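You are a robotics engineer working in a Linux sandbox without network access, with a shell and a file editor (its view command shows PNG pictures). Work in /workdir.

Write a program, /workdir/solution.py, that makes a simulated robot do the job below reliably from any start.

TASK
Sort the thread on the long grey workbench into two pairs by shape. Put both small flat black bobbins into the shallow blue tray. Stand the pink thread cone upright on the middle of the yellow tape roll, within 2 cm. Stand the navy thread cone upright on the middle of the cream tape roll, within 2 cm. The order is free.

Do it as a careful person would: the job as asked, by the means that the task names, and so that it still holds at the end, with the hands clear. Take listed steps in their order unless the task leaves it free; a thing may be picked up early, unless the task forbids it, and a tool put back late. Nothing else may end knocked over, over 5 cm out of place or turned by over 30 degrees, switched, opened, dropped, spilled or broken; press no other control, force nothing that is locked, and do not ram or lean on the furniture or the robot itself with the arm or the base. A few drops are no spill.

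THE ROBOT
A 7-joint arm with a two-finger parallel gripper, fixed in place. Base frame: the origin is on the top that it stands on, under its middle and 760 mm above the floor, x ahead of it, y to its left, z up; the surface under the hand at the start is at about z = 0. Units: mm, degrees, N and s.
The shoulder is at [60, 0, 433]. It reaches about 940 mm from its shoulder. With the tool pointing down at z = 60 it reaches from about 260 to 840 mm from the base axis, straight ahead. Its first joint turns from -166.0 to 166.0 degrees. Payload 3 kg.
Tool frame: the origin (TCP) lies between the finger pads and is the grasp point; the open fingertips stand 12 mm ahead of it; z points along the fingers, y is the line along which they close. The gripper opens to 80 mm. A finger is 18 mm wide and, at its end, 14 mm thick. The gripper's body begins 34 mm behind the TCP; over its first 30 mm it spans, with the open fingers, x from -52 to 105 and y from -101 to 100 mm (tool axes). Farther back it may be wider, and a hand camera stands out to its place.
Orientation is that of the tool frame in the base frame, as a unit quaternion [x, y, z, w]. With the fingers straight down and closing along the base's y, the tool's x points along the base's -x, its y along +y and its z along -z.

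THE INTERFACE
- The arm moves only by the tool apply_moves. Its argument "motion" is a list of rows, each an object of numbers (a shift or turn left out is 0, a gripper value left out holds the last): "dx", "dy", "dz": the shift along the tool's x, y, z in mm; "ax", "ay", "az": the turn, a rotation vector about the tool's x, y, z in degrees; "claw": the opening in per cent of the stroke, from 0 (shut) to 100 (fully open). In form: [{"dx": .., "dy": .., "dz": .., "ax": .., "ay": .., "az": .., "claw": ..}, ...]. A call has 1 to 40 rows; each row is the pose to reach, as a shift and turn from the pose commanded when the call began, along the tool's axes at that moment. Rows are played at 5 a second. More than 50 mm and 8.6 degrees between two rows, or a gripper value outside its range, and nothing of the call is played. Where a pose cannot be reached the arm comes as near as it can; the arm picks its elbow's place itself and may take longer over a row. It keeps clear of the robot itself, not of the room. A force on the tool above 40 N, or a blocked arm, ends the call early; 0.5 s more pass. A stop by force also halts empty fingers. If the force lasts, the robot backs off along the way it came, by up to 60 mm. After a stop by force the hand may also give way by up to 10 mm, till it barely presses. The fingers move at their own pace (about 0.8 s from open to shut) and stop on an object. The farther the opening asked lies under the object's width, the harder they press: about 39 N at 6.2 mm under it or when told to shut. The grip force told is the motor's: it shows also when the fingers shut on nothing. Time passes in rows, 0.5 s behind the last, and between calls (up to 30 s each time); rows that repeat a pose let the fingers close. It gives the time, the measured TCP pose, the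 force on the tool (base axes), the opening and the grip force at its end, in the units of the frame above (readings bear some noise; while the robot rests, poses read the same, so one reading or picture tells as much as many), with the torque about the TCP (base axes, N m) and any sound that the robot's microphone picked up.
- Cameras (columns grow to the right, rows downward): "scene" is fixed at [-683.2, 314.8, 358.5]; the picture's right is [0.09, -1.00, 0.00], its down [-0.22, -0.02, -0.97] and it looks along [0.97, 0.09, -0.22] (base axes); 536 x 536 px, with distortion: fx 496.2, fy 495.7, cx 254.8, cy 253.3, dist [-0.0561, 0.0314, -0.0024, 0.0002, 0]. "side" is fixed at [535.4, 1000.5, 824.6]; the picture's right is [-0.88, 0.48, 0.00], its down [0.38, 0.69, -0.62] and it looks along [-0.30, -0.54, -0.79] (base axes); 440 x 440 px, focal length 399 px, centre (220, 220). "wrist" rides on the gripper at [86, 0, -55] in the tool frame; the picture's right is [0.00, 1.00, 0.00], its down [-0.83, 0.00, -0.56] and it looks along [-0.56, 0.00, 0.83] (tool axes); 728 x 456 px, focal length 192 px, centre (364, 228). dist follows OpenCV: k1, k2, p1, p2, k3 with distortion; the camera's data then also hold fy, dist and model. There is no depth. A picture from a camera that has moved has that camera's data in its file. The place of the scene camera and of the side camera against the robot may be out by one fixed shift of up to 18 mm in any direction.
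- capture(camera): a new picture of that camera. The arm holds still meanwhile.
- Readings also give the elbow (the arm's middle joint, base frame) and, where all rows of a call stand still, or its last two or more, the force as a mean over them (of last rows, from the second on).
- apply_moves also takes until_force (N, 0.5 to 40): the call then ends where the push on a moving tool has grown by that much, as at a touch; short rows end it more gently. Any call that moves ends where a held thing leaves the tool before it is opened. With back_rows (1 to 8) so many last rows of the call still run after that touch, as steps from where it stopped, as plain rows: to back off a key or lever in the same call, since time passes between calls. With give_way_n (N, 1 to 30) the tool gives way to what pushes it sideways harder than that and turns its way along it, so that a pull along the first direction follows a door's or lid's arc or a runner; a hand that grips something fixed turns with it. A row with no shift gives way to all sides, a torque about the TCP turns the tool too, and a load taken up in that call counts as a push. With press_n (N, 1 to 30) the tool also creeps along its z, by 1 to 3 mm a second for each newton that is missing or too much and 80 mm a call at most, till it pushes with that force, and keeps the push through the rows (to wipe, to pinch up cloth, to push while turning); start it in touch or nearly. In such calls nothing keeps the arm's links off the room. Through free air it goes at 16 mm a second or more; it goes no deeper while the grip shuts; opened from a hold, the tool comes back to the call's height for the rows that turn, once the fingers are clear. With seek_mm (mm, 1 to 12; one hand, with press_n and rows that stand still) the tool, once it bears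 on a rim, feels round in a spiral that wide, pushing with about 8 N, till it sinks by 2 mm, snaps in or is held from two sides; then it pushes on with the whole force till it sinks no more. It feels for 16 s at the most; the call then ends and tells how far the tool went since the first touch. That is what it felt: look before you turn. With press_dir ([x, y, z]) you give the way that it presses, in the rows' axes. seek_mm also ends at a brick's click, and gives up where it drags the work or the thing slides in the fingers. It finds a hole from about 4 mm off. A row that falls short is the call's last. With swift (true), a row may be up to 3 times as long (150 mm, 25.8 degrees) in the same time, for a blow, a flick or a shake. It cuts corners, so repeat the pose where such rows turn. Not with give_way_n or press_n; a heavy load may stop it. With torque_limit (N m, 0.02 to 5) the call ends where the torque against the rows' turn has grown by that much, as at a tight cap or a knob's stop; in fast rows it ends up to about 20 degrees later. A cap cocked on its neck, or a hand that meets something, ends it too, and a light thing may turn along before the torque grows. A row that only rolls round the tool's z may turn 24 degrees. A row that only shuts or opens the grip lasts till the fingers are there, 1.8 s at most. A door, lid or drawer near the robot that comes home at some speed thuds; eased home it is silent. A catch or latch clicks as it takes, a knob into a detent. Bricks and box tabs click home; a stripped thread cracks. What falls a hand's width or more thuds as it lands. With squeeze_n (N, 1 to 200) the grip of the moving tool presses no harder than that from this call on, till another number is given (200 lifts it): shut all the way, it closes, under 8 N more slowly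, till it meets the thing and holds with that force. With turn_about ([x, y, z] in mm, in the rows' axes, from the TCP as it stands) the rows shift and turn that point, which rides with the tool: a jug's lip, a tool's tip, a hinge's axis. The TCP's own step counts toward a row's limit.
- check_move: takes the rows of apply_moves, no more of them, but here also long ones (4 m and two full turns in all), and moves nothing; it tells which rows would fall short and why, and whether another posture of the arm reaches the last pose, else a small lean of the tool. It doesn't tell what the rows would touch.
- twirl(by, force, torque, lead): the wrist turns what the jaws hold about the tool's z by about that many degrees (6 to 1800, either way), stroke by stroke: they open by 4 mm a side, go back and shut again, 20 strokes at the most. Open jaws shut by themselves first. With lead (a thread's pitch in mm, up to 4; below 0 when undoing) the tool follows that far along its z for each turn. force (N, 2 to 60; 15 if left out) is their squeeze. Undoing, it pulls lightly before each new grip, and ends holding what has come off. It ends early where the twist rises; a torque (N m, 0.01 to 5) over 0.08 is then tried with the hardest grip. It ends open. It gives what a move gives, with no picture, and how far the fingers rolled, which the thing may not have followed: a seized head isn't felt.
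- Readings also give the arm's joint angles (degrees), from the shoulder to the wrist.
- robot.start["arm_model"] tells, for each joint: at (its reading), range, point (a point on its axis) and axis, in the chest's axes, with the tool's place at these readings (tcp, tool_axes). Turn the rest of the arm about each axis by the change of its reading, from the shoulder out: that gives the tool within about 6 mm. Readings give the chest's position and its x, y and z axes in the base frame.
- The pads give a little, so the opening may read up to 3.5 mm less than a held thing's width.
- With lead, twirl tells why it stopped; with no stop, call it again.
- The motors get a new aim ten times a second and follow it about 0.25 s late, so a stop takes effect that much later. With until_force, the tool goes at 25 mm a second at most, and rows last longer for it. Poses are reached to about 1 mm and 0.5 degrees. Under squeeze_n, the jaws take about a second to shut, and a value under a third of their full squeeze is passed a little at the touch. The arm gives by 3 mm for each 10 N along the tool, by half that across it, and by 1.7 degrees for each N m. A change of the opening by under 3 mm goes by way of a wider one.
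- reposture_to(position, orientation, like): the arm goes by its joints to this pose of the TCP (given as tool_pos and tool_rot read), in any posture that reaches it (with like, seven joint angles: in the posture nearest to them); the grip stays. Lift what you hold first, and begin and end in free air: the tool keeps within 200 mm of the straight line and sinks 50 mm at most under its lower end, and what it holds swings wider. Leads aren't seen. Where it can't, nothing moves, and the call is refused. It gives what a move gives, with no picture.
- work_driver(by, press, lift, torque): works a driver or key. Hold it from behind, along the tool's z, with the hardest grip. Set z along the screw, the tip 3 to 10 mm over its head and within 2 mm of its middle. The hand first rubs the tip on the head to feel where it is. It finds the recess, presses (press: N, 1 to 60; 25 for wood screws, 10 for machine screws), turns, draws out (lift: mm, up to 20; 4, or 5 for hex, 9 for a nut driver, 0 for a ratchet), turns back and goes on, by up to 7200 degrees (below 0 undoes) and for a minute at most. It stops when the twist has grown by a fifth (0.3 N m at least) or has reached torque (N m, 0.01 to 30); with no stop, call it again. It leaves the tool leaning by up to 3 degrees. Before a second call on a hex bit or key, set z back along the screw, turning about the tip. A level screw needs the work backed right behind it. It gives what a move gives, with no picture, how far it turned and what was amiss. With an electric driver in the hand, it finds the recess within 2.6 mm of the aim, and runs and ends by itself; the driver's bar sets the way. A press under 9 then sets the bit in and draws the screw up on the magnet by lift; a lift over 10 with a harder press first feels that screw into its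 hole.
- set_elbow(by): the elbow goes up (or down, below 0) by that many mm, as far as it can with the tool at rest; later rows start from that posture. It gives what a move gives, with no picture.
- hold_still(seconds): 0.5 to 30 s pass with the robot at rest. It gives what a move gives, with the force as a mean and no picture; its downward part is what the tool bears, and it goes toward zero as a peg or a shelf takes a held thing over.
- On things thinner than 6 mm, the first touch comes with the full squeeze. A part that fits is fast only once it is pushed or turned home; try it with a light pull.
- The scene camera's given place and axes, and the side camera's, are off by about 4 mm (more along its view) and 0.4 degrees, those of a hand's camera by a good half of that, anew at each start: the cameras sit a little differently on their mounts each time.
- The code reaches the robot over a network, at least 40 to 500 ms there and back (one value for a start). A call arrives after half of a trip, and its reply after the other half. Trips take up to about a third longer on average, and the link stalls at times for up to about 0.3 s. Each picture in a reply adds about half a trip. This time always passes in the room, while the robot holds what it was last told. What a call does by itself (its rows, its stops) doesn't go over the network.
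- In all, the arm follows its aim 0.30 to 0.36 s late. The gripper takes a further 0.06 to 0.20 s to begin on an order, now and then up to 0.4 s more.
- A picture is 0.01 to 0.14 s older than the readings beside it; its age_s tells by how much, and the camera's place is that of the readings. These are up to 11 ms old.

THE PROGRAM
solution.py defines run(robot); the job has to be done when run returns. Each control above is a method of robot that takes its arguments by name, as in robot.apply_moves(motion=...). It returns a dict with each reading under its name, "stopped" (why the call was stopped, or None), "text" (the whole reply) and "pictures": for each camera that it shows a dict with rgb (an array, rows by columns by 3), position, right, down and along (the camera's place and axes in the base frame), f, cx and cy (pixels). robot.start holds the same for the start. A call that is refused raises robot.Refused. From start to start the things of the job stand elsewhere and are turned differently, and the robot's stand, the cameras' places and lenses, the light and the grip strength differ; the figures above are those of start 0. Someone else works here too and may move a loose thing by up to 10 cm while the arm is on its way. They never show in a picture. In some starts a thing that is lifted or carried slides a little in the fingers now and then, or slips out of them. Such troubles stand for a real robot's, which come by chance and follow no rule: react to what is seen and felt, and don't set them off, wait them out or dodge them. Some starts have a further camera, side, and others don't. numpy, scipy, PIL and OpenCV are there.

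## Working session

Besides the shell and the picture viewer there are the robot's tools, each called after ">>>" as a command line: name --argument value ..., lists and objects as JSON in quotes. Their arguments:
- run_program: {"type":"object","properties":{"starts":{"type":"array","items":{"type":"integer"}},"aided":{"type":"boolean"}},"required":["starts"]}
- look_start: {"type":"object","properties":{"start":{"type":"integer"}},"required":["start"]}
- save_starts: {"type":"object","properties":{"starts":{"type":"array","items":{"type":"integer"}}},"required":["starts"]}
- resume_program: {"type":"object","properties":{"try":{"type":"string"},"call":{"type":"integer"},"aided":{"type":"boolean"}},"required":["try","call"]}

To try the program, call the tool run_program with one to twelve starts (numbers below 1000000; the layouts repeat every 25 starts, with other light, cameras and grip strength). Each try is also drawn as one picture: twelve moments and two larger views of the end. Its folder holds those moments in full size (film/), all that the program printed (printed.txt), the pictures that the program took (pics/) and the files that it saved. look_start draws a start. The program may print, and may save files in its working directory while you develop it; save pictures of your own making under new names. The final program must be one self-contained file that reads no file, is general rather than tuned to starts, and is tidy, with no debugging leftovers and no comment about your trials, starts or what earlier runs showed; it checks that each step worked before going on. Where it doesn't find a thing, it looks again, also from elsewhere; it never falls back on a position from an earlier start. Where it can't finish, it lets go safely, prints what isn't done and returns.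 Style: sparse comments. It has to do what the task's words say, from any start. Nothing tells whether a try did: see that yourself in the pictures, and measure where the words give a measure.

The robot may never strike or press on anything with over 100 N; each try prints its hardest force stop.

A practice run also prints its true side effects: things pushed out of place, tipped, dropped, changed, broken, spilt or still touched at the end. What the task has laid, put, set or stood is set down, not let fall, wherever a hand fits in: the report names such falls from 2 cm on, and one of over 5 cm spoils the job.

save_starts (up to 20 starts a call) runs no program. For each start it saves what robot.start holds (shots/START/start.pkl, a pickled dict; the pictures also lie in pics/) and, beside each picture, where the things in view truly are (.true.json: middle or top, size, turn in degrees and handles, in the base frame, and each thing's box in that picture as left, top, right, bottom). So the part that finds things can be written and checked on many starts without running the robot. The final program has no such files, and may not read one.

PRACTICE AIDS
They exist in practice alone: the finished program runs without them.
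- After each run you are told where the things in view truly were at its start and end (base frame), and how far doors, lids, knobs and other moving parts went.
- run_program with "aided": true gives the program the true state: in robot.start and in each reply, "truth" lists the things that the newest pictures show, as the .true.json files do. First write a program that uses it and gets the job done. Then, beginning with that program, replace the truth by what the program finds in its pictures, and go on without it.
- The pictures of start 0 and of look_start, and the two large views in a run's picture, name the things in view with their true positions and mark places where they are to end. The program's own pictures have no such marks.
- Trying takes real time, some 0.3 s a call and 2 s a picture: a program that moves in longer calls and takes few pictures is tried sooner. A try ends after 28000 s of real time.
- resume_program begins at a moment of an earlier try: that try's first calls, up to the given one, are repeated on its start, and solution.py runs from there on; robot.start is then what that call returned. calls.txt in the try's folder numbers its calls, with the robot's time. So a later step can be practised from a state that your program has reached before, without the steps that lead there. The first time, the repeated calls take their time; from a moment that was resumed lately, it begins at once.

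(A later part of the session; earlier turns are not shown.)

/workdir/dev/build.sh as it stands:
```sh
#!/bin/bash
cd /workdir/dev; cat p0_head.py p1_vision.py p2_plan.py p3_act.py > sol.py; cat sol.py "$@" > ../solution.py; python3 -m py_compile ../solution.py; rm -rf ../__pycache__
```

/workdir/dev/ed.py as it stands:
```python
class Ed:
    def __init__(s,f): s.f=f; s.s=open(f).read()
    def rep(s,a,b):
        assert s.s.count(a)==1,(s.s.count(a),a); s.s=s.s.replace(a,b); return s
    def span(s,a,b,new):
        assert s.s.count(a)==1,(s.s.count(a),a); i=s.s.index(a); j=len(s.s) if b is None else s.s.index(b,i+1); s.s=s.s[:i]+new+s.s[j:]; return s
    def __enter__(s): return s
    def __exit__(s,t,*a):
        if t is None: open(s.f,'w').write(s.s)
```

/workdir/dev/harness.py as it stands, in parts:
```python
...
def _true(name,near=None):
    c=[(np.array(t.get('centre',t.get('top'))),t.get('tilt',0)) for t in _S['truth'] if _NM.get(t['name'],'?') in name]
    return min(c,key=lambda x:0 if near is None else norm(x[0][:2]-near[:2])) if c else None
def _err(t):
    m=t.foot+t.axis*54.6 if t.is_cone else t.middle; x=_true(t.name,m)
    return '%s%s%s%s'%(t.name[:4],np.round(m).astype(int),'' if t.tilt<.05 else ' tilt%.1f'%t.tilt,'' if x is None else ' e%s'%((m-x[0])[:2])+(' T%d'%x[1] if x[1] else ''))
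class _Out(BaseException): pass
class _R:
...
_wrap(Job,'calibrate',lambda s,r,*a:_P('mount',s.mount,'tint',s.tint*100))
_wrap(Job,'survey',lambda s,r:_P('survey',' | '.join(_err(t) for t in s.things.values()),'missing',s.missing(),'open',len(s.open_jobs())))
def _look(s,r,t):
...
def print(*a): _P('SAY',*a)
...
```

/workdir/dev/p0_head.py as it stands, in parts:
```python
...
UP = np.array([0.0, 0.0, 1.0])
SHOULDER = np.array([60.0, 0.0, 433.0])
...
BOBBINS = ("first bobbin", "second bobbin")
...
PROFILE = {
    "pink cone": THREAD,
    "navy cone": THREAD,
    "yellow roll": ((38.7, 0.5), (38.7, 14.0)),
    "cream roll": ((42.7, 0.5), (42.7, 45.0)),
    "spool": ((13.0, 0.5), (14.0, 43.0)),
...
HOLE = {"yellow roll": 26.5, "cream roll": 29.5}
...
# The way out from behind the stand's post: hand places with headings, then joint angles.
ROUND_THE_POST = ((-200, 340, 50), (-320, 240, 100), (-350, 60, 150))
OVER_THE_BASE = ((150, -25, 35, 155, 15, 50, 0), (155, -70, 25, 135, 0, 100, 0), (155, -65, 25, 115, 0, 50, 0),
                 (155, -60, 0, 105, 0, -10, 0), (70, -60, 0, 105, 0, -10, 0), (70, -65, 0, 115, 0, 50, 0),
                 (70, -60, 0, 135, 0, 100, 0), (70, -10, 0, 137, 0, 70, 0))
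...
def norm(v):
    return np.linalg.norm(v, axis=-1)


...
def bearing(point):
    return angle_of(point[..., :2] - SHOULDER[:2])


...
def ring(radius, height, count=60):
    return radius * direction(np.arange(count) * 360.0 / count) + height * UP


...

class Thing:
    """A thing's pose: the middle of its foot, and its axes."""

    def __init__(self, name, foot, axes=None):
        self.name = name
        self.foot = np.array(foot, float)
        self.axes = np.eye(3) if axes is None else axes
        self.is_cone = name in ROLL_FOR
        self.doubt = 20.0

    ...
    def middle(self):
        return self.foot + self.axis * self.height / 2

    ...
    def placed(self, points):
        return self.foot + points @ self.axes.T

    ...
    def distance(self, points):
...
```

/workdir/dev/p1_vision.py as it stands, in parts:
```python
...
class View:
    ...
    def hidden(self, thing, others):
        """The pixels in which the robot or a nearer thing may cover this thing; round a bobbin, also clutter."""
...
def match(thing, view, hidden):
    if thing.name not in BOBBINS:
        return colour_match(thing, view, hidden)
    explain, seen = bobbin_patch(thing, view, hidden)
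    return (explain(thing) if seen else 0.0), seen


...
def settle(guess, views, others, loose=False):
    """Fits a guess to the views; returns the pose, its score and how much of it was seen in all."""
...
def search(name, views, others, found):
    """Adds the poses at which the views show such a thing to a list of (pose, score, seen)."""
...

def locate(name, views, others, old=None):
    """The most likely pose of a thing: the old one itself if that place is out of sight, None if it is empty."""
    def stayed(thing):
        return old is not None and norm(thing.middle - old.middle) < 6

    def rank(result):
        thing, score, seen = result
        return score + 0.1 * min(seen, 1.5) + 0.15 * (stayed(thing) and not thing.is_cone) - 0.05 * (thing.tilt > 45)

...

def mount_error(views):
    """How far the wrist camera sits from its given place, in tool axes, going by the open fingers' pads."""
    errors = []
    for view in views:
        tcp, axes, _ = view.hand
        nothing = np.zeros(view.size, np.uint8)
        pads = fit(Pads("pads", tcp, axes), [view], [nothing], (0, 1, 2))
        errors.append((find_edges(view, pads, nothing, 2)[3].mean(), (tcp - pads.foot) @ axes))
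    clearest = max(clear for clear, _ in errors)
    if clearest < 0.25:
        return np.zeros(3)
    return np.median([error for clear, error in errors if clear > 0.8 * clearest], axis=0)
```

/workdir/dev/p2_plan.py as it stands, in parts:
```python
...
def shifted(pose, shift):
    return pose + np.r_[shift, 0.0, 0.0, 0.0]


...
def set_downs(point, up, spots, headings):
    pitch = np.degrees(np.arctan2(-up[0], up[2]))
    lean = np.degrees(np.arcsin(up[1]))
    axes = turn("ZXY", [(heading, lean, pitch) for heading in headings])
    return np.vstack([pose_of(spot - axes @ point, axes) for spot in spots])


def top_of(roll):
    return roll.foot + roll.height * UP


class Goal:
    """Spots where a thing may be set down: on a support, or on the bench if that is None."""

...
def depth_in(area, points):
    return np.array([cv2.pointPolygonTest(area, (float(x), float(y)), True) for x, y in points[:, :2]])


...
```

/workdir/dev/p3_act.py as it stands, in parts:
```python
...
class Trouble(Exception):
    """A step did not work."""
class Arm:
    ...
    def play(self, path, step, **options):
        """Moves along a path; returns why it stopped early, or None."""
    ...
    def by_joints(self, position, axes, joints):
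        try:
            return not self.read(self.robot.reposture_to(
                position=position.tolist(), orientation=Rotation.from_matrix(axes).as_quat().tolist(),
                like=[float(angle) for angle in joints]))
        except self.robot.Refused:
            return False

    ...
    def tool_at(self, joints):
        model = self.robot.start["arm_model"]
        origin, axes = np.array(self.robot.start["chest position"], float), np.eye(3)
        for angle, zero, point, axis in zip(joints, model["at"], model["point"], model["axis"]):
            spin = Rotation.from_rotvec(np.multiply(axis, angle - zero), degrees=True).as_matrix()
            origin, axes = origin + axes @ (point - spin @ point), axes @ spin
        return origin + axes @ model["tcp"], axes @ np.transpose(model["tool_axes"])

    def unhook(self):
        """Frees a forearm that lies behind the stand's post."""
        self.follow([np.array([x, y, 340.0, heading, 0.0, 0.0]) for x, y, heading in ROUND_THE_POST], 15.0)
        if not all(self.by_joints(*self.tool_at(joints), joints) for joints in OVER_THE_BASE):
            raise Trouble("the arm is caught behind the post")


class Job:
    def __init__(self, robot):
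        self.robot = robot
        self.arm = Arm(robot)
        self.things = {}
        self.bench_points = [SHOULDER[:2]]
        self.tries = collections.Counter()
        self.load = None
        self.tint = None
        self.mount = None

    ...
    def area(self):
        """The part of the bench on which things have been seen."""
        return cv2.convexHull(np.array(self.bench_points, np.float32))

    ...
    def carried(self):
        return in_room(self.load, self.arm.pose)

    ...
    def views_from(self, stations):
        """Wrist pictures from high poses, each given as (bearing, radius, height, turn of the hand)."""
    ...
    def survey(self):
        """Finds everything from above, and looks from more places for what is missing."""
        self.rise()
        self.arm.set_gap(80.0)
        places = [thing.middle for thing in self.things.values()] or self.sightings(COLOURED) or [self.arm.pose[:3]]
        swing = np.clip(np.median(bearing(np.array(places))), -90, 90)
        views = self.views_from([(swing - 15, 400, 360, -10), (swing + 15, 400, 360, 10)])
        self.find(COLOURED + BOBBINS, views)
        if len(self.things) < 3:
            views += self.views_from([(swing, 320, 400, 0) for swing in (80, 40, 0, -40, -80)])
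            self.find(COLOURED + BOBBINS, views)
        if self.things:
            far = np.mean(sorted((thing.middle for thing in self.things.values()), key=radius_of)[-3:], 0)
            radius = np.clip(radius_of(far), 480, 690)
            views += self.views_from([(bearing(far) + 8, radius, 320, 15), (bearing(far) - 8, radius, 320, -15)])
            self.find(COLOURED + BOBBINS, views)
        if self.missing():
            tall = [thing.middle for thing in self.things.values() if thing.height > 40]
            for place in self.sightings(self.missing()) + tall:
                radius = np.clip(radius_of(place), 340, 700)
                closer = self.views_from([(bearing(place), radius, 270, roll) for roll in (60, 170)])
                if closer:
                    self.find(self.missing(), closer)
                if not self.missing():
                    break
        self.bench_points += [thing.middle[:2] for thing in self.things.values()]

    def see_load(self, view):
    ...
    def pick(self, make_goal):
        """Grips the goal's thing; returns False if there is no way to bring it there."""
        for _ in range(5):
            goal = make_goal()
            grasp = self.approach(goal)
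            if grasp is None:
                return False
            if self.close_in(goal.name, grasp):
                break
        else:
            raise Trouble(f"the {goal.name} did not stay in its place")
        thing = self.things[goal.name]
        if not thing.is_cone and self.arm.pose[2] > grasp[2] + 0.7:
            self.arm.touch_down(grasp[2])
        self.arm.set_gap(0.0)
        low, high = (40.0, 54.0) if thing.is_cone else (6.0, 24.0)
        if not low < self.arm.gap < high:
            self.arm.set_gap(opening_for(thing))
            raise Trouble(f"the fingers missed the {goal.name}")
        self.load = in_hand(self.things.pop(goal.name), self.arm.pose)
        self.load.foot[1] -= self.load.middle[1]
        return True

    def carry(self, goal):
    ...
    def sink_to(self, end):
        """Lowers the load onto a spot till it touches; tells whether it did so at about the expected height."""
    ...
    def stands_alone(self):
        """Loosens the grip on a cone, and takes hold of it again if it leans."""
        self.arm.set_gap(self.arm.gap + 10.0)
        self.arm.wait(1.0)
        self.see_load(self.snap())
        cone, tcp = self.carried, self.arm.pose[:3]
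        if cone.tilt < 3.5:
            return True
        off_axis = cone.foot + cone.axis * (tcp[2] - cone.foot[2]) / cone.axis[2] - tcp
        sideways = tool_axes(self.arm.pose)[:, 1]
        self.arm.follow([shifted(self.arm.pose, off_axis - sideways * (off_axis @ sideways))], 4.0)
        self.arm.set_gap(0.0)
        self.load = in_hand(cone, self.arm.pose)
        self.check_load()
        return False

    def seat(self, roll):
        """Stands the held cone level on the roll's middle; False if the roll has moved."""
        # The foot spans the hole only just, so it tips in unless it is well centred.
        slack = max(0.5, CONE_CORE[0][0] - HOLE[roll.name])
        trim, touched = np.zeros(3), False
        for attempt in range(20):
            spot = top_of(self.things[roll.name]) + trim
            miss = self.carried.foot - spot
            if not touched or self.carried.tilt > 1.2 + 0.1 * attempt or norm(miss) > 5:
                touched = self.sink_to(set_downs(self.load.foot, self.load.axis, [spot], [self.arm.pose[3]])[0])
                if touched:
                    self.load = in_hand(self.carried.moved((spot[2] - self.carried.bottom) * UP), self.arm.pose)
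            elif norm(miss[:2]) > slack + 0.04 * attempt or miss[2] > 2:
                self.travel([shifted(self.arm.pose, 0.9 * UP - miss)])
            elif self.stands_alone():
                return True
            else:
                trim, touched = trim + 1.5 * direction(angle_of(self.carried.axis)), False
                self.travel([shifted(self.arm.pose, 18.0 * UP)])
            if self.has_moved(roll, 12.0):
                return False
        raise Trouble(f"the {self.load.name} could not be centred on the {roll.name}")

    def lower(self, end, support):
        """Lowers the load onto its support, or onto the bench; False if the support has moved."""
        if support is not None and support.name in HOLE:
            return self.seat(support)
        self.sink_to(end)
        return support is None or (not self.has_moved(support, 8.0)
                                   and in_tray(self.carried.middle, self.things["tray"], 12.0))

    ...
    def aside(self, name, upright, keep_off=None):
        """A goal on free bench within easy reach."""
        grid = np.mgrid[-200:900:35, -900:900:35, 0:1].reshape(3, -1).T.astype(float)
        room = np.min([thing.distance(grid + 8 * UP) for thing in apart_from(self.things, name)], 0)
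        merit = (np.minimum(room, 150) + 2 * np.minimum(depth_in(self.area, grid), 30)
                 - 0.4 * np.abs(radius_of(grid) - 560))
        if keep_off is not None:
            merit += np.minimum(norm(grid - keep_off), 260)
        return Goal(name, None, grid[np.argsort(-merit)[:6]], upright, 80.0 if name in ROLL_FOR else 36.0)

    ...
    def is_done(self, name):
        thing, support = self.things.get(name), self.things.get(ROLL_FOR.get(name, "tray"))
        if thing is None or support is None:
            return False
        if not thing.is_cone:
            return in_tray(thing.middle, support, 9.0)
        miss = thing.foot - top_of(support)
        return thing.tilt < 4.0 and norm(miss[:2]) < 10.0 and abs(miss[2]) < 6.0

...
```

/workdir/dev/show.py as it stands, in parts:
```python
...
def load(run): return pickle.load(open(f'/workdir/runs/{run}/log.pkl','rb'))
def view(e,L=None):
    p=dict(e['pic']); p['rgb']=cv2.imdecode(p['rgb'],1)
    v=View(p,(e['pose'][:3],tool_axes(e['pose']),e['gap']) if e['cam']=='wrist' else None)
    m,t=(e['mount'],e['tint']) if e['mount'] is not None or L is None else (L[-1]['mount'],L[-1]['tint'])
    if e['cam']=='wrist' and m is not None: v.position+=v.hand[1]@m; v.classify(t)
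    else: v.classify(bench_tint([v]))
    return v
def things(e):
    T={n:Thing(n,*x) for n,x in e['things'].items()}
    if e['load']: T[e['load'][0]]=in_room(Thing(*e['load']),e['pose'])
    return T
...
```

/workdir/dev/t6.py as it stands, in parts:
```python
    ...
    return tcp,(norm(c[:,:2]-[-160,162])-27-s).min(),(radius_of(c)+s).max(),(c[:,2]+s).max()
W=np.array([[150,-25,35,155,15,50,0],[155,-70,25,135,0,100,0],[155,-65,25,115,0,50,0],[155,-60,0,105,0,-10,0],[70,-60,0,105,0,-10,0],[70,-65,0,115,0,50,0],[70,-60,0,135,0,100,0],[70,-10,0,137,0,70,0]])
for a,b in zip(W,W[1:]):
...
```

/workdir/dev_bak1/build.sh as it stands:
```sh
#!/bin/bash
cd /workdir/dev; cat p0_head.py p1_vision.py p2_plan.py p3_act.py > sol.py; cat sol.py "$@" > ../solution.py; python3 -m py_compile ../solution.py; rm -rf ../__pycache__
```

```bash
cd /workdir/dev && python3 - <<'E'
from ed import Ed
with Ed('p1_vision.py') as e:
    e.span('def locate(name, views, others, old=None):','def mount_error','''def collides(thing, others):
    if thing.name == "tray":
        return False
    probe = np.vstack([thing.middle, thing.placed(ring(PROFILE[thing.name][0][0], 6.0, 12))])
    return any(other.distance(probe).min() < -3.5 for other in others if not (other.is_cone and thing.name in HOLE))


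def locate(name, views, others, old=None):
    """The most likely pose of a thing: the old one itself if that place is out of sight, None if it is empty."""
    def stayed(thing):
        return old is not None and norm(thing.middle - old.middle) < 6

    def rank(result):
        thing, score, seen = result
        return score + 0.1 * min(seen, 1.5) + (0.12 * stayed(thing) if thing.tilt < 45 else -0.06)

    def convincing(thing, score, seen):
        if stayed(thing):
            return score > 0.45 and seen > 0.1
        if score < 0.62 + 0.06 * (seen < 1.5) or collides(thing, others):
            return False
        if len(views) == 1 and old is not None:
            shift = norm(thing.middle - old.middle)
            return shift < 150 and seen > (0.8 if name in BOBBINS else 0.1 + min(0.3, shift / 100))
        nearest = min((norm(other.middle - thing.middle) for other in others), default=0.0)
        return seen > 1.2 or (seen > 0.8 and score > 0.75 and nearest < 400)

    if old is not None and any(other.is_cone and norm(other.foot - top_of(old)) < 10 for other in others):
        return old
    found = [] if old is None else [settle(old, views, others)]
    if not any(seen > 0.1 and score > (0.55 if name in BOBBINS and stayed(thing) else 0.75)
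               for thing, score, seen in found):
        search(name, views, others, found)
    for thing, score, seen in sorted(found, key=rank, reverse=True):
        if thing.is_cone and seen > 1.5 and score > 0.45:
            free, free_score, _ = settle(thing, views, others, loose=True)
            if free_score > score and (norm(free.axis - thing.axis) > 0.1 or abs(free.foot[2] - thing.foot[2]) > 7):
                thing, score = free, free_score * (-8 < free.foot[2] < 80)
        if convincing(thing, score, seen):
            return thing
    if old is None:
        return None
    seen = max(match(old, view, view.hidden(old, others))[1] for view in views)
    return old if seen < (0.8 if name in BOBBINS else 0.3) else None


''')
with Ed('p2_plan.py') as e:
    e.rep('''def top_of(roll):
    return roll.foot + roll.height * UP


''','')
with Ed('p0_head.py') as e:
    e.rep('''class Thing:
''','''def top_of(roll):
    return roll.foot + roll.height * UP


class Thing:
''')
with Ed('p3_act.py') as e:
    e.rep('self.bench_points = [SHOULDER[:2]]','self.pick_places = []')
    e.rep('''        """The part of the bench on which things have been seen."""
        return cv2.convexHull(np.array(self.bench_points, np.float32))''','''        """The part of the bench that is certain: between the stand and the places of the things."""
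        places = [np.zeros(3)] + self.pick_places + [thing.middle for thing in self.things.values()]
        return cv2.convexHull(np.array(places, np.float32)[:, :2].copy())''')
    e.rep('''        self.bench_points += [thing.middle[:2] for thing in self.things.values()]
''','')
    e.rep('''        self.load.foot[1] -= self.load.middle[1]
''','''        self.load.foot[1] -= self.load.middle[1]
        self.pick_places.append(thing.middle)
''')
    e.rep('''        grid = np.mgrid[-200:900:35, -900:900:35, 0:1].reshape(3, -1).T.astype(float)
''','''        grid = np.mgrid[-210:900:30, -900:900:30, 0:1].reshape(3, -1).T.astype(float)
        grid = grid[depth_in(self.area, grid) >= 0]
''')
    e.rep('thing.tilt < 4.0 and norm(miss[:2]) < 10.0 and abs(miss[2]) < 6.0','thing.tilt < 6.0 and norm(miss[:2]) < 10.0 and abs(miss[2]) < 8.0')
    e.rep('def seat(self, roll):','def seat(self, end, roll):')
    e.rep('return self.seat(support)','return self.seat(end, support)')
    e.span('''            if not touched or self.carried.tilt > 1.2''','''                if touched:''','''            if not touched or self.carried.tilt > 3.0 or norm(miss) > 6:
                level = set_downs(self.load.foot, self.load.axis, [spot], [self.arm.pose[3]])[0]
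                touched = self.sink_to(level if self.carried.tilt > 3.0 else shifted(self.arm.pose, -miss))
''')
    e.rep('def seat(self, end, roll):','def seat(self, roll):').rep('return self.seat(end, support)','return self.seat(support)')
    e.rep('or miss[2] > 2:','or miss[2] > 3:').rep('0.9 * UP - miss','1.4 * UP - miss')
    e.rep('if cone.tilt < 3.5:','if cone.tilt < 4.5:')
with Ed('harness.py') as e:
    e.rep("' | '.join(_err(t) for t in s.things.values())","' | '.join(_short(t) for t in s.things.values())")
    e.rep("class _Out(","""def _short(t):
    m=t.foot+t.axis*54.6 if t.is_cone else t.middle; x=_true(t.name,m)
    return '%s %.1f'%(t.name[:2],norm((m-x[0])[:2])) if x is not None and norm((m-x[0])[:2])<5 and t.tilt<3 else _err(t)
class _Out(""")
E
./build.sh harness.py; cd ../runs; grep -v '  look' 015_start13/out.txt | cut -c1-150; grep -A14 'carry.* 4[56]\.' 015_start13/out.txt | grep look | cut -c1-200;  grep -v '  look' 015_start0/out.txt | cut -c1-150 | head -12
```

```text
[8 8s] mount [-0.4  0.5  1.4] tint [-0.9 -3. ]
[22 42s] survey yell[228   2   7] e[-0.6 -2.3] | crea[ 750 -472   22] e[-2.1 -1.3] | pink[ 222 -311   55] e[ 1.  -1.9] | navy[ 603 -650   55] e[-0.  -
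[26 56s] approach first bobbin tray [ 447.3 -600.4   13.   -60.     0.     0. ] roll -3 clear 47.0 [-40  53 -22  84  24  48 -10]
[37 73s] approach first bobbin tray [ 503.7 -635.6   14.4  -52.5    0.    10. ] roll 3 clear 33.6 [-42  60 -18  73  24  41 -14]
[44 86s] pick True [ 504.  -635.6   14.7  -52.7   -0.1   10.1] 20.8
[46 92s] carry [ 526.4 -209.8   18.7   60.    -0.1   10.1] roll 84 20.8 [-42  43  14 128   3  10 -94]
[49 98s]   sink True dz 0.2
[59 115s] approach pink cone yellow roll [ 222.  -310.9   86.3  -60.     0.   -37.5] roll 2 clear 78.5 [-45  18 -16 138   4  62  -5]
[65 125s] pick True [ 221.9 -308.8   86.2  -59.9   -0.1  -37.3] 46.8
[67 131s] carry [228.1   2.  100.2   0.   -0.1 -37.3] roll -1 46.8 [-12  13  10 168  -4  37   4]
[73 137s] carry [231.5   3.2 100.2   0.    0.6 -37.3] roll -1 46.8 [-14  13  12 168  -5  37   4]
[76 142s]   sink True dz -0.3
[80 146s]   alone True pink[229   5  69] tilt0.3 e[ 0.3 -0.4]
[87 158s] approach second bobbin tray [ 127.7 -226.5   15.3  -45.     0.   -20. ] roll 28 clear 33.0 [-52  -6 -20 172 -20  34  -8]
[94 171s] pick True [ 127.9 -226.3   14.6  -45.    -0.1  -20. ] 20.6
[96 178s] carry [ 544.2 -186.7   18.6   60.    -0.1  -20. ] roll 81 20.6 [-18  43  -1 120 -44  28 -38]
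[99 184s]   sink True dz 0.1
[109 201s] approach navy cone cream roll [ 602.  -649.6   85.6  -52.5    0.    30. ] roll -2 clear 80.9 [-42  65 -11  65  16  21  -6]
[115 211s] pick True [ 602.3 -648.7   85.4  -52.8    0.1   30.4] 47.9
[117 216s] carry [ 748.3 -473.8  130.4  -37.5    0.1   30.4] roll -3 47.9 [-28  66  -9  68  13  17  -3]
[120 221s]   sink True dz -0.7
[126 227s]   alone True navy[ 752 -471  100] tilt1.4 e[-0.4  0.7]
[142 254s] survey yell[229   2   7] e[ 0.1 -2.4] | crea[ 751 -473   22] e[ 0.3 -1.9] | pink[230   2  69] tilt0.3 e[ 0.7 -3.4] | navy[ 752 -472  100] t
[142 254s] SAY Done: both bobbins lie in the tray and both cones stand on their rolls.
[142 254s] real 400 cpu 49
[68 131s]   look z121 HIDDEN yell[228   2   7] e[-0.8 -2. ] held pink[228   1  89] tilt0.7 e[ 0.4 -0.6] gap 46.8 miss [-0.1 -1.2 20.4] true [-1. -2.]
[71 134s]   look z136  yell[231   3   7] e[ 2.3 -1.1] held pink[228  77 104] tilt0.7 e[ 0.1 -0.3] gap 46.8 miss [-3.6 73.2 35.9] true [-1. 73.]
[74 137s]   look z121  yell[229   3   7] e[ 0.1 -0.5] held pink[232   2  89] tilt0.4 e[-0.   0.1] gap 46.8 miss [ 3.2 -1.6 20.5] true [ 3. -2.]
[77 142s]   look z100 HIDDEN yell[229   3   7] e[ 0.1 -0.5] held pink[230   4  69] tilt0.2 e[-0.   0.1] T1 gap 46.8 miss [1.  0.8 0.1] true [1. 0.]
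[84 152s]   look z201  pink[230   4  69] tilt0.3 e[ 0.6 -1.1] 
[88 158s]   look z178  seco[ 127 -227    5] e[ 0.2 -0.6] 
[90 163s]   look z95  seco[ 127 -226    5] e[0.4 0.1] 
[92 166s]   look z46  seco[ 128 -226    5] e[0.7 0.4] 
[97 178s]   look z46  tray[ 536 -197    8] e[ 0.6 -0.9] 
[100 184s]   look z19  tray[ 535 -197    8] e[ 0.2 -1.2] 
[3 0s] check would fall short: row 4, 5, 6, 7, 8, 9, 10, 11, 12, 13, 14 (row 4: the arm would meet the robot's body; short by 9.0 mm and 1.0 degrees; 
[4 0s] REFUSED reposture_to it found no way there; nothing moved
[6 5s] SAY Looking again: the hand fell short of its aim
[6 5s] let_go
[9 5s] check would fall short: row 7, 8, 9, 10, 11, 12, 13, 14, 15, 16, 17 (row 7: the arm would meet the robot's body; short by 20.0 mm and 1.0 degre
[10 5s] REFUSED reposture_to it found no way there; nothing moved
[12 15s] reposture [149.9, -25.2, 35.2, 155.1, 15.2, 49.8, -0.1]
[13 20s] reposture [80.2, 60.5, 163.6, 128.7, -36.2, 129.5, 69.1]
[14 28s] reposture [152.8, -66.0, 25.2, 115.0, 3.2, 50.1, -2.2]
[15 30s] reposture [155.7, -59.9, 0.6, 104.8, 3.6, -9.8, -4.2]
[16 33s] reposture [70.1, -59.9, 0.6, 105.0, 3.3, -10.3, -3.6]
[17 36s] reposture [70.1, -65.0, -0.1, 115.0, 0.1, 49.9, -0.3]
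```

View /workdir/runs/015_start0/film.png

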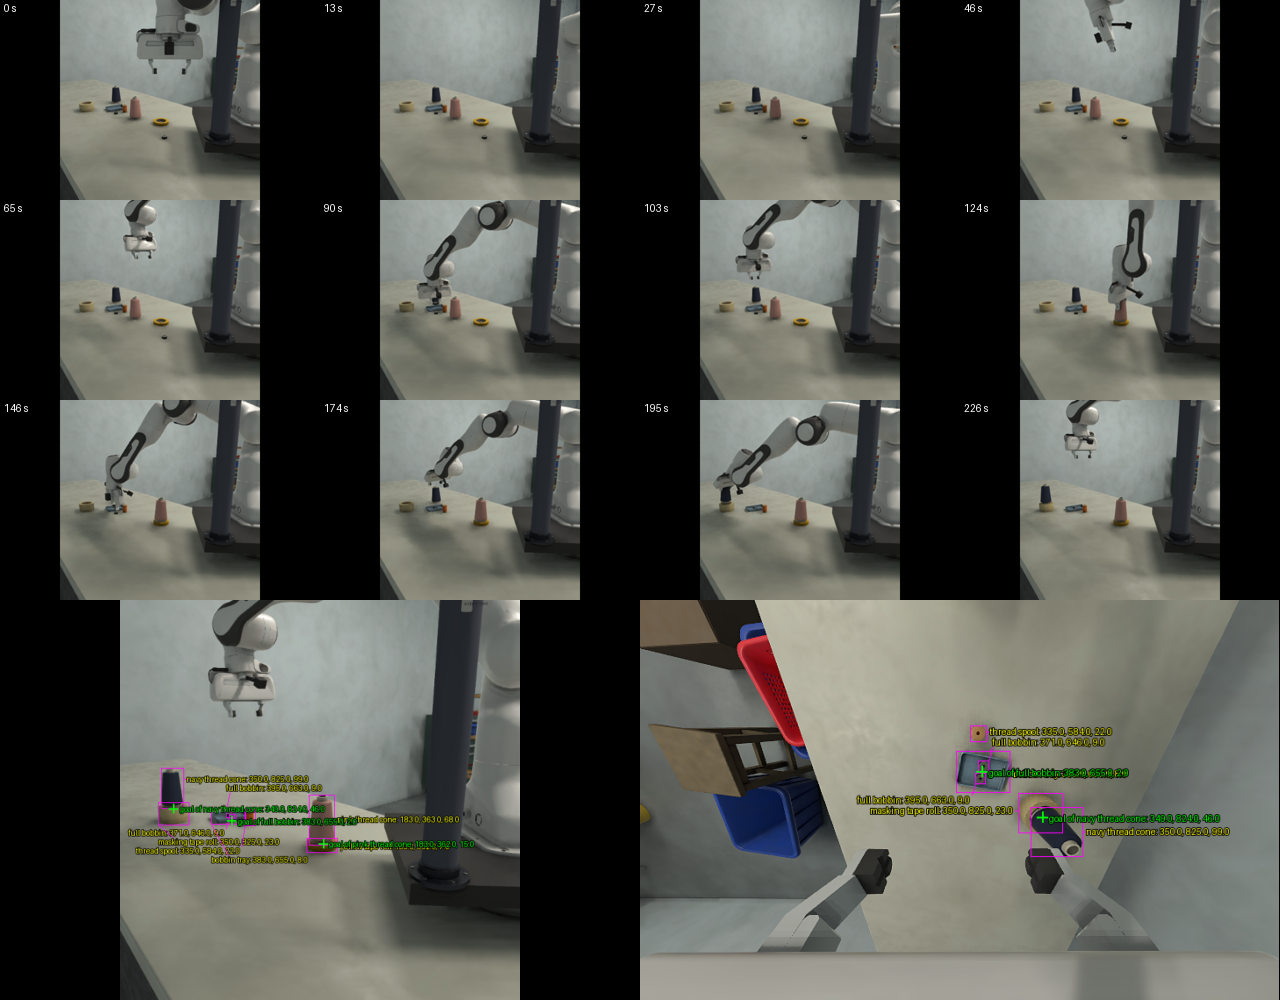

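```bash
cd /workdir/runs/015_start0; ls; head -24 calls.txt | cut -c1-260; sed -n 13,18p out.txt | cut -c1-200; grep real ../015*/out.txt
```

```text
calls.txt
film
film.png
log.pkl
out.txt
pics
printed.txt
solution.py
1 0.1 s capture
2 0.5 s capture
3 1.1 s check_move
4 2.4 s apply_moves
5 4.8 s apply_moves
6 4.9 s capture
7 5.2 s capture
8 5.8 s check_move
9 12.7 s apply_moves
10 15.2 s reposture_to
11 19.8 s reposture_to
12 27.5 s reposture_to
13 29.9 s reposture_to
14 33.3 s reposture_to
15 35.7 s reposture_to
16 37.9 s reposture_to
17 40.3 s reposture_to
18 40.4 s check_move
19 42.6 s apply_moves
20 42.8 s capture
21 43.0 s check_move
22 45.8 s apply_moves
23 45.9 s capture
24 51.9 s check_move
[18 38s] reposture [68.5, -59.9, 0.6, 135.0, 0.7, 100.1, -1.1]
[19 40s] reposture [66.6, -9.8, 3.3, 136.8, 0.4, 70.2, -0.5]
[25 46s] mount [-5.   0.8  3.6] tint [ -1.2 -10.4]
[31 57s] survey yell[184 363   7] e[0.7 1.5] | crea[349 827  22] e[0.3 2.9] | pink[245 504  55] e[0.7 0.7] | navy[542 699  55] e[0.8 2.9] | tray[381 657   8] e[-1.7  2.9] | spoo[336 585  22] e[0.6 0.8
[34 71s] approach first bobbin tray [ 21.3 340.3  13.  135.    0.    0. ] roll 39 clear 35.5 [ 81  11  10 164 -21   6 -24]
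[35 71s]   look z147  firs[ 19 339   5] e[-1.7  0.3] 
../015_start0/out.txt:[139 226s] real 370 cpu 31
../015_start13/out.txt:[142 254s] real 400 cpu 49
../015_start16/out.txt:[127 189s] real 329 cpu 42
../015_start5/out.txt:[377 764s] real 1077 cpu 175
```

```bash
cd /workdir/dev && python3 - <<'E'
from ed import Ed
with Ed('p3_act.py') as e:
    e.span('    def unhook(self):','class Job:','''    def unhook(self):
        """Frees a forearm that lies behind the stand's post."""
        for x, y, heading in ROUND_THE_POST:
            pose = np.array([x, y, 340.0, heading, 0.0, 0.0])
            for _ in range(3):
                if norm(self.pose[:3] - pose[:3]) > 15 and self.play([pose], 15.0):
                    raise Trouble("the arm met something beside the post")
        for joints in OVER_THE_BASE:
            self.by_joints(*self.tool_at(joints), joints)


''')
E
cat > x.py <<'E'

def _run(r):
    j=Job(r); a=j.arm
    rd=Arm.read
    def read(s,x):
        y=rd(s,x); print(s.pose,np.round(s.joints).astype(int),[l[:200] for l in x['text'].split('\n') if 'short' in l]); return y
    Arm.read=read
    print(a.pose,a.joints,bearing(a.pose))
    print(len(j.views_from([(45,400,360,-10)])))
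E
./build.sh harness.py x.py
```

```text
(no output)
```

>>> run_program --starts '[0,117,131,67,142,167,200]' --aided true

```text
start 0: the program ran to its end; ended at 43 s after 23 calls; force stops 0; side effects: none; picture: runs/016_start0/film.png
truly, at the start (base frame, mm): full bobbin middle [21.0, 339.0, 5.0], turned 129.0 degrees; bobbin tray top [383.0, 654.0, 2.0], turned 125.0 degrees; full bobbin middle [300.0, 628.0, 5.0], turned 0.0 degrees; pink thread cone middle [244.0, 503.0, 55.0], turned -88.0 degrees; yellow tape roll middle [183.0, 362.0, 7.0], turned 4.0 degrees; navy thread cone middle [541.0, 696.0, 55.0], turned -110.0 degrees; masking tape roll middle [349.0, 824.0, 23.0], turned 45.0 degrees
truly, at the end (base frame, mm): full bobbin middle [21.0, 339.0, 5.0], turned 129.0 degrees; bobbin tray top [383.0, 654.0, 2.0], turned 125.0 degrees; full bobbin middle [300.0, 628.0, 5.0], turned 0.0 degrees; pink thread cone middle [244.0, 503.0, 55.0], turned -88.0 degrees; yellow tape roll middle [183.0, 362.0, 7.0], turned 4.0 degrees; navy thread cone middle [541.0, 696.0, 55.0], turned -110.0 degrees; masking tape roll middle [349.0, 824.0, 23.0], turned 45.0 degrees

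start 117: the program ran to its end; ended at 42 s after 16 calls; force stops 0; side effects: none; picture: runs/016_start117/film.png
truly, at the start (base frame, mm): full bobbin middle [-8.0, 278.0, 5.0], turned -168.0 degrees; bobbin tray top [190.0, 658.0, 2.0], turned 45.0 degrees; full bobbin middle [351.0, 584.0, 5.0], turned 20.0 degrees; pink thread cone middle [417.0, 494.0, 55.0], turned 168.0 degrees; yellow tape roll middle [111.0, 334.0, 7.0], turned -168.0 degrees; navy thread cone middle [485.0, 699.0, 55.0], turned -60.0 degrees; masking tape roll middle [311.0, 793.0, 23.0], turned 45.0 degrees
truly, at the end (base frame, mm): full bobbin middle [-8.0, 278.0, 5.0], turned -168.0 degrees; bobbin tray top [190.0, 658.0, 2.0], turned 45.0 degrees; full bobbin middle [351.0, 584.0, 5.0], turned 20.0 degrees; pink thread cone middle [417.0, 494.0, 55.0], turned 168.0 degrees; yellow tape roll middle [111.0, 334.0, 7.0], turned -168.0 degrees; navy thread cone middle [485.0, 699.0, 55.0], turned -60.0 degrees; masking tape roll middle [311.0, 793.0, 23.0], turned 45.0 degrees; thread spool middle [296.0, 552.0, 22.0], turned 45.0 degrees

start 131: the program ran to its end; ended at 18 s after 14 calls; force stops 0; side effects: none; picture: runs/016_start131/film.png
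truly, at the start (base frame, mm): full bobbin middle [131.0, 724.0, 5.0], turned 64.0 degrees; bobbin tray top [397.0, 500.0, 2.0], turned -90.0 degrees; full bobbin middle [268.0, 216.0, 5.0], turned 1.0 degrees; pink thread cone middle [300.0, 797.0, 55.0], turned -142.0 degrees; yellow tape roll middle [281.0, 638.0, 7.0], turned 153.0 degrees; navy thread cone middle [146.0, 308.0, 55.0], turned -161.0 degrees; masking tape roll middle [407.0, 320.0, 23.0], turned -90.0 degrees
truly, at the end (base frame, mm): full bobbin middle [131.0, 724.0, 5.0], turned 64.0 degrees; bobbin tray top [397.0, 500.0, 2.0], turned -90.0 degrees; full bobbin middle [268.0, 216.0, 5.0], turned 1.0 degrees; pink thread cone middle [300.0, 797.0, 55.0], turned -142.0 degrees; yellow tape roll middle [281.0, 638.0, 7.0], turned 153.0 degrees; navy thread cone middle [146.0, 308.0, 55.0], turned -161.0 degrees; masking tape roll middle [407.0, 320.0, 23.0], turned -90.0 degrees

start 67: the program ran to its end; ended at 7 s after 4 calls; force stops 0; side effects: none; picture: runs/016_start67/film.png
truly, at the start (base frame, mm): full bobbin middle [-8.0, 278.0, 5.0], turned -168.0 degrees; bobbin tray top [190.0, 658.0, 2.0], turned 45.0 degrees; full bobbin middle [351.0, 584.0, 5.0], turned 20.0 degrees; pink thread cone middle [417.0, 494.0, 55.0], turned 168.0 degrees; yellow tape roll middle [111.0, 334.0, 7.0], turned -168.0 degrees; navy thread cone middle [485.0, 699.0, 55.0], turned -60.0 degrees; masking tape roll middle [311.0, 793.0, 23.0], turned 45.0 degrees
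truly, at the end (base frame, mm): full bobbin middle [-8.0, 278.0, 5.0], turned -168.0 degrees; bobbin tray top [190.0, 658.0, 2.0], turned 45.0 degrees; full bobbin middle [351.0, 584.0, 5.0], turned 20.0 degrees; pink thread cone middle [417.0, 494.0, 55.0], turned 168.0 degrees; yellow tape roll middle [111.0, 334.0, 7.0], turned -168.0 degrees; navy thread cone middle [485.0, 699.0, 55.0], turned -60.0 degrees; masking tape roll middle [311.0, 793.0, 23.0], turned 45.0 degrees; thread spool middle [296.0, 552.0, 22.0], turned 45.0 degrees

start 142: the program ran to its end; ended at 7 s after 4 calls; force stops 0; side effects: none; picture: runs/016_start142/film.png
truly, at the start (base frame, mm): full bobbin middle [-8.0, 278.0, 5.0], turned -168.0 degrees; bobbin tray top [190.0, 658.0, 2.0], turned 45.0 degrees; full bobbin middle [351.0, 584.0, 5.0], turned 20.0 degrees; pink thread cone middle [417.0, 494.0, 55.0], turned 168.0 degrees; yellow tape roll middle [111.0, 334.0, 7.0], turned -168.0 degrees; navy thread cone middle [485.0, 699.0, 55.0], turned -60.0 degrees; masking tape roll middle [311.0, 793.0, 23.0], turned 45.0 degrees; bobbin tray middle [190.0, 658.0, 8.0], turned 45.0 degrees; thread spool middle [296.0, 552.0, 22.0], turned 45.0 degrees
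truly, at the end (base frame, mm): full bobbin middle [-8.0, 278.0, 5.0], turned -168.0 degrees; bobbin tray top [190.0, 658.0, 2.0], turned 45.0 degrees; full bobbin middle [351.0, 584.0, 5.0], turned 20.0 degrees; pink thread cone middle [417.0, 494.0, 55.0], turned 168.0 degrees; yellow tape roll middle [111.0, 334.0, 7.0], turned -168.0 degrees; navy thread cone middle [485.0, 699.0, 55.0], turned -60.0 degrees; masking tape roll middle [311.0, 793.0, 23.0], turned 45.0 degrees; thread spool middle [296.0, 552.0, 22.0], turned 45.0 degrees

start 167: the program ran to its end; ended at 5 s after 3 calls; force stops 0; side effects: none; picture: runs/016_start167/film.png
truly, at the start (base frame, mm): full bobbin middle [-8.0, 278.0, 5.0], turned -168.0 degrees; bobbin tray top [190.0, 658.0, 2.0], turned 45.0 degrees; full bobbin middle [351.0, 584.0, 5.0], turned 20.0 degrees; pink thread cone middle [417.0, 494.0, 55.0], turned 168.0 degrees; yellow tape roll middle [111.0, 334.0, 7.0], turned -168.0 degrees; navy thread cone middle [485.0, 699.0, 55.0], turned -60.0 degrees; masking tape roll middle [311.0, 793.0, 23.0], turned 45.0 degrees; thread spool middle [296.0, 552.0, 22.0], turned 45.0 degrees
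truly, at the end (base frame, mm): full bobbin middle [-8.0, 278.0, 5.0], turned -168.0 degrees; bobbin tray top [190.0, 658.0, 2.0], turned 45.0 degrees; full bobbin middle [351.0, 584.0, 5.0], turned 20.0 degrees; pink thread cone middle [417.0, 494.0, 55.0], turned 168.0 degrees; yellow tape roll middle [111.0, 334.0, 7.0], turned -168.0 degrees; navy thread cone middle [485.0, 699.0, 55.0], turned -60.0 degrees; masking tape roll middle [311.0, 793.0, 23.0], turned 45.0 degrees; thread spool middle [296.0, 552.0, 22.0], turned 45.0 degrees

start 200: the program ran to its end; ended at 4 s after 3 calls; force stops 0; side effects: none; picture: runs/016_start200/film.png
truly, at the start (base frame, mm): full bobbin middle [21.0, 339.0, 5.0], turned 129.0 degrees; bobbin tray top [383.0, 654.0, 2.0], turned 125.0 degrees; full bobbin middle [300.0, 628.0, 5.0], turned 0.0 degrees; pink thread cone middle [244.0, 503.0, 55.0], turned -88.0 degrees; yellow tape roll middle [183.0, 362.0, 7.0], turned 4.0 degrees; navy thread cone middle [541.0, 696.0, 55.0], turned -110.0 degrees; masking tape roll middle [349.0, 824.0, 23.0], turned 45.0 degrees
truly, at the end (base frame, mm): full bobbin middle [21.0, 339.0, 5.0], turned 129.0 degrees; bobbin tray top [383.0, 654.0, 2.0], turned 125.0 degrees; full bobbin middle [300.0, 628.0, 5.0], turned 0.0 degrees; pink thread cone middle [244.0, 503.0, 55.0], turned -88.0 degrees; yellow tape roll middle [183.0, 362.0, 7.0], turned 4.0 degrees; navy thread cone middle [541.0, 696.0, 55.0], turned -110.0 degrees; masking tape roll middle [349.0, 824.0, 23.0], turned 45.0 degrees
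```

```bash
cd /workdir/runs; for f in 016*/out.txt; do echo $f; cut -c1-260 $f; done
```

```text
016_start0/out.txt
[0 0s] SAY [-94.2 322.3 291.7   0.    0.    0. ] [50.3, -48.7, 71.6, 158.0, 56.8, 58.5, 75.0] 115.5681421061929
[1 0s] check would fall short: row 4, 5, 6, 7, 8, 9, 10, 11, 12, 13, 14 (row 4: the arm would meet the robot's body; short by 10.0 mm and 1.0 degrees; another posture of the arm reaches the last pose)
[2 0s] REFUSED reposture_to it found no way there; nothing moved
[3 2s] SAY [-111.2  325.9  299.6    8.3    0.     0. ] [ 50 -49  72 156  56  60  69] ["out of reach, approached as far as the arm can: row 2 (row 2: the arm would meet the robot's body; short by 10.0 mm and 4.0 degrees)"]
[4 3s] SAY [-111.2  326.   299.6    8.3    0.     0. ] [ 50 -49  72 156  56  60  69] ["out of reach, approached as far as the arm can: row 1 (row 1: the arm would meet the robot's body; short by 14.0 mm and 6.0 degrees)"]
[5 4s] SAY [-111.2  326.   299.6    8.3    0.     0. ] [ 50 -49  72 156  56  60  69] ["out of reach, approached as far as the arm can: row 1 (row 1: the arm would meet the robot's body; short by 14.0 mm and 6.0 degrees)"]
[6 5s] SAY [-111.2  326.   299.6    8.3    0.     0. ] [ 50 -49  72 156  56  60  69] ["out of reach, approached as far as the arm can: row 1 (row 1: the arm would meet the robot's body; short by 14.0 mm and 6.0 degrees)"]
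[7 6s] SAY [-111.2  326.   299.6    8.3    0.     0. ] [ 50 -49  72 156  56  60  69] ["out of reach, approached as far as the arm can: row 1 (row 1: the arm would meet the robot's body; short by 14.0 mm and 6.0 degrees)"]
[8 7s] SAY [-111.2  326.   299.6    8.3    0.     0. ] [ 50 -49  72 156  56  60  69] ["out of reach, approached as far as the arm can: row 1 (row 1: the arm would meet the robot's body; short by 14.0 mm and 6.0 degrees)"]
[9 8s] SAY [-111.2  326.   299.6    8.3    0.     0. ] [ 50 -49  72 156  56  60  69] ["out of reach, approached as far as the arm can: row 1 (row 1: the arm would meet the robot's body; short by 15.0 mm and 6.0 degrees)"]
[10 10s] SAY [-131.6  381.6  306.3   31.8   -0.    -0.3] [ 36 -52  80 145  59  65  43] []
[11 11s] SAY [-163.4  335.3  310.8   48.9    0.1    0. ] [ 48 -53  76 149  59  65  33] ["out of reach, approached as far as the arm can: row 5 (row 5: the arm would meet the robot's body; short by 16.0 mm and 5.0 degrees)"]
[12 12s] SAY [-163.4  335.4  310.7   48.9    0.1    0. ] [ 48 -53  76 149  59  65  33] ["out of reach, approached as far as the arm can: row 1 (row 1: the arm would meet the robot's body; short by 15.0 mm and 4.0 degrees)"]
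[13 16s] reposture [149.9, -25.0, 35.1, 155.0, 14.8, 50.2, 0.3]
[13 16s] SAY [-311.9  -18.   335.9 -188.2   -3.3   -2.8] [150 -25  35 155  15  50   0] []
[14 21s] reposture [80.2, 60.4, 163.7, 128.8, -36.3, 129.6, 69.0]
[14 21s] SAY [-149.2  -38.7  652.7 -195.9  -23.5   13.3] [ 80  60 164 129 -36 130  69] []
[15 28s] reposture [153.4, -65.8, 25.1, 115.1, 2.3, 50.0, -1.8]
[15 28s] SAY [-215.1 -153.1  950.4 -193.8  -22.7   77.8] [153 -66  25 115   2  50  -2] []
[16 30s] reposture [155.4, -60.1, 0.4, 104.9, 2.7, -9.5, -2.9]
[16 30s] SAY [  35.8   12.1 1212.3  155.2   -0.1  144.8] [155 -60   0 105   3 -10  -3] []
[17 33s] reposture [69.7, -60.0, 0.5, 105.0, 2.7, -10.0, -2.2]
[17 33s] SAY [  69.8   25.9 1212.3   70.1    0.1  145. ] [ 70 -60   0 105   3 -10  -2] []
[18 36s] reposture [70.7, -65.2, -0.1, 115.3, -0.7, 49.7, 0.5]
[18 36s] SAY [ 131.   196.  1001.9   70.     0.    80.2] [ 71 -65   0 115  -1  50   0] []
[19 38s] reposture [68.3, -60.3, 0.7, 135.2, 0.7, 99.8, -1.2]
[19 38s] SAY [136.2 208.9 642.6  70.1   0.    5.2] [ 68 -60   1 135   1 100  -1] []
[20 40s] reposture [66.1, -9.9, 3.7, 137.0, 0.5, 70.0, -0.5]
[20 40s] SAY [199.7 381.8 369.1  70.   -0.1 -17.1] [ 66 -10   4 137   0  70   0] []
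[22 43s] SAY [342.6 282.9 360.8  35.1   0.1 -19.9] [ 52  -9  -8 137   2  71   8] []
[23 43s] SAY 1
[23 43s] real 58 cpu 1
016_start117/out.txt
[0 0s] SAY [-83.2 325.4 318.6   0.    0.    0. ] [51.1, -51.2, 66.2, 157.3, 53.3, 62.9, 74.5] 113.75303483886006
[1 0s] check would fall short: row 4, 5, 6, 7, 8, 9, 10, 11, 12, 13, 14 (row 4: the arm would meet the robot's body; short by 19.0 mm and 2.0 degrees; another posture of the arm reaches the last pose)
[2 0s] REFUSED reposture_to it found no way there; nothing moved
[3 4s] SAY [-201.2  339.9  340.3   50.1   -0.3    0.1] [ 54 -40  72 144  45  60  44] []
[4 7s] SAY [-318.1  240.4  342.2  100.     0.4    0.4] [ 68 -45  76 141  50  64  11] []
[5 11s] SAY [-350.5   61.1  337.9  150.     0.     0.1] [ 98 -46  72 146  50  63 -16] []
[6 13s] reposture [150.0, -24.9, 35.1, 154.9, 14.8, 50.0, 0.3]
[6 13s] SAY [-312.7  -18.9  335.8 -188.1   -3.2   -2.6] [150 -25  35 155  15  50   0] []
[7 18s] reposture [80.2, 60.5, 163.5, 128.7, -36.1, 129.5, 69.0]
[7 18s] SAY [-149.6  -38.8  653.1 -195.6  -23.2   12.9] [ 80  60 164 129 -36 130  69] []
[8 18s] REFUSED reposture_to it found no way there; nothing moved
[9 27s] reposture [155.0, -59.9, -0.5, 105.0, -2.8, -10.2, 2.9]
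[9 27s] SAY [  34.9   11.7 1212.7  155.2    0.1  145.1] [155 -60   0 105  -3 -10   3] []
[10 31s] reposture [70.3, -59.9, -0.5, 105.1, -2.9, -10.4, 2.8]
[10 31s] SAY [  69.9   26.4 1211.8   70.2    0.   145.2] [ 70 -60   0 105  -3 -10   3] []
[11 33s] reposture [70.6, -65.1, -0.1, 115.2, -0.7, 49.6, 0.6]
[11 33s] SAY [ 131.3  196.4 1002.    70.1    0.1   80.2] [ 71 -65   0 115  -1  50   1] []
[12 36s] reposture [68.4, -60.2, 0.7, 135.1, 0.8, 99.9, -1.1]
[12 36s] SAY [135.7 209.  643.   70.    0.1   5.3] [ 68 -60   1 135   1 100  -1] []
[13 38s] reposture [66.7, -10.1, 3.2, 137.1, 0.6, 69.9, -0.7]
[13 38s] SAY [199.3 382.  369.5  70.2   0.1 -16.9] [ 67 -10   3 137   1  70  -1] []
[15 42s] SAY [342.3 282.2 360.3  34.8  -0.2 -19.9] [ 52  -9  -8 137   2  71   8] []
[16 42s] SAY 1
[16 42s] real 54 cpu 1
016_start131/out.txt
[0 0s] SAY [-79.1 326.3 315.5   0.    0.    0. ] [50.0, -51.6, 67.0, 157.5, 54.2, 62.9, 73.3] 113.0883004101904
[1 0s] check would fall short: row 4, 5, 6, 7, 8, 9, 10, 11, 12, 13, 14 (row 4: the arm would meet the robot's body; short by 29.0 mm and 3.0 degrees; another posture of the arm reaches the last pose)
[2 0s] REFUSED reposture_to it found no way there; nothing moved
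[3 3s] SAY [-200.3  340.4  340.    50.1   -0.1    0.2] [ 54 -41  72 144  46  60  43] []
[4 6s] SAY [-319.8  240.2  340.1   99.8    0.1   -0.1] [ 66 -47  77 140  52  65  10] []
[5 10s] SAY [-349.4   60.2  341.1  150.1    0.1    0.1] [ 98 -49  72 146  52  66 -17] []
[6 12s] reposture [149.9, -24.9, 35.2, 155.0, 14.8, 50.0, 0.3]
[6 12s] SAY [-312.5  -18.6  335.5 -188.1   -3.3   -2.6] [150 -25  35 155  15  50   0] []
[7 17s] reposture [80.2, 60.3, 163.6, 128.7, -36.2, 129.5, 69.1]
[7 17s] SAY [-149.8  -39.2  653.  -196.   -23.5   13.3] [ 80  60 164 129 -36 130  69] []
[8 17s] REFUSED reposture_to it found no way there; nothing moved
[9 17s] REFUSED reposture_to it found no way there; nothing moved
[10 17s] REFUSED reposture_to it found no way there; nothing moved
[11 17s] REFUSED reposture_to it found no way there; nothing moved
[12 17s] REFUSED reposture_to it found no way there; nothing moved
[13 17s] REFUSED reposture_to it found no way there; nothing moved
[14 17s] check would fall short: row 5, 6, 7, 8, 9, 10, 11, 12, 13, 14, 15, 16, 17, 18, 19, 20, 21, 22, 23, 24, 25, 26, 27, 28, 29, 30 (row 5: the arm would meet the robot's body; short by 30.0 mm and 4.0 degrees; a
[14 17s] SAY 0
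[14 17s] real 33 cpu 1
016_start142/out.txt
[0 0s] SAY [-76.8 499.5 262.    0.    0.   -0.1] [126.9, 10.8, -21.3, 133.6, 6.7, 36.5, 100.6] 105.31624815046099
[2 4s] SAY [345.1 281.  361.1  34.9   0.  -20. ] [101 -16 -56 137  -9  72  18] []
[3 7s] reposture [47.0, -8.6, -3.2, 136.9, 2.6, 71.5, 7.7]
[3 7s] SAY [342.6 282.4 360.4  35.   -0.2 -20. ] [ 47  -9  -3 137   3  72   8] []
[4 7s] SAY 1
[4 7s] real 9 cpu 0
016_start167/out.txt
[0 0s] SAY [ 14.5 401.3 335.4   0.    0.    0. ] [61.4, -20.3, 36.1, 151.9, 16.5, 46.0, 84.1] 96.4686574039817
[2 4s] SAY [343.3 282.1 358.5  34.9   0.2 -20.1] [ 45  -8  -1 137   3  71   7] []
[3 4s] SAY 1
[3 4s] real 6 cpu 1
016_start200/out.txt
[0 0s] SAY [ -9.3 463.1 368.7   0.    0.    0. ] [50.6, -13.1, 47.2, 138.5, 12.3, 51.2, 89.3] 98.51079960558275
[2 3s] SAY [342.9 282.  360.1  34.8   0.1 -20. ] [ 36  -9   7 137   4  72   6] []
[3 3s] SAY 1
[3 3s] real 6 cpu 0
016_start67/out.txt
[0 0s] SAY [-95.2 525.4 330.5   0.    0.    0. ] [126.6, 7.7, -20.5, 125.3, 3.7, 47.5, 103.9] 106.45682350696845
[2 4s] SAY [344.4 281.4 356.4  35.1   0.2 -20.2] [105 -16 -60 137 -10  72  18] []
[3 7s] reposture [46.2, -8.5, -2.5, 136.8, 2.8, 71.6, 7.6]
[3 7s] SAY [343.  282.5 360.   34.9  -0.1 -20.1] [ 46  -8  -2 137   3  72   8] []
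[4 7s] SAY 1
[4 7s] real 10 cpu 0
```

```bash
cd /workdir/dev && sed -i 's/\[155,-70,25,135,0,100,0\]/[155,-50,30,140,8,55,0]/' t6.py && python3 t6.py && python3 - <<'E'
from ed import Ed
with Ed('p0_head.py') as e:
    e.rep('(155, -70, 25, 135, 0, 100, 0)','(155, -50, 30, 140, 8, 55, 0)')
    e.rep('((-200, 340, 50), (-320, 240, 100), (-350, 60, 150))','((-130, 375, 25), (-220, 350, 55), (-320, 240, 100), (-350, 60, 150))')
E
./build.sh harness.py x.py
```

```text
[155 -50  30 140   8  55   0] [-312.  -18.  336.] [-347.  -60.  614.] post 120 r 460 z 839
[155 -65  25 115   0  50   0] [-347.  -60.  614.] [-215. -153.  951.] post 156 r 447 z 1046
[155 -60   0 105   0 -10   0] [-215. -153.  951.] [  35.   12. 1212.] post 148 r 375 z 1227
[ 70 -60   0 105   0 -10   0] [  35.   12. 1212.] [  70.   26. 1212.] post 137 r 307 z 1227
[ 70 -65   0 115   0  50   0] [  70.   26. 1212.] [ 131.  196. 1002.] post 134 r 327 z 1227
[ 70 -60   0 135   0 100   0] [ 131.  196. 1002.] [136. 209. 643.] post 113 r 327 z 1093
[ 70 -10   0 137   0  70   0] [136. 209. 643.] [199. 382. 370.] post 110 r 521 z 902
(array([-94., 322., 292.]), np.float64(-19.171329212924128), np.float64(460.6055601490281), np.float64(736.2))
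```

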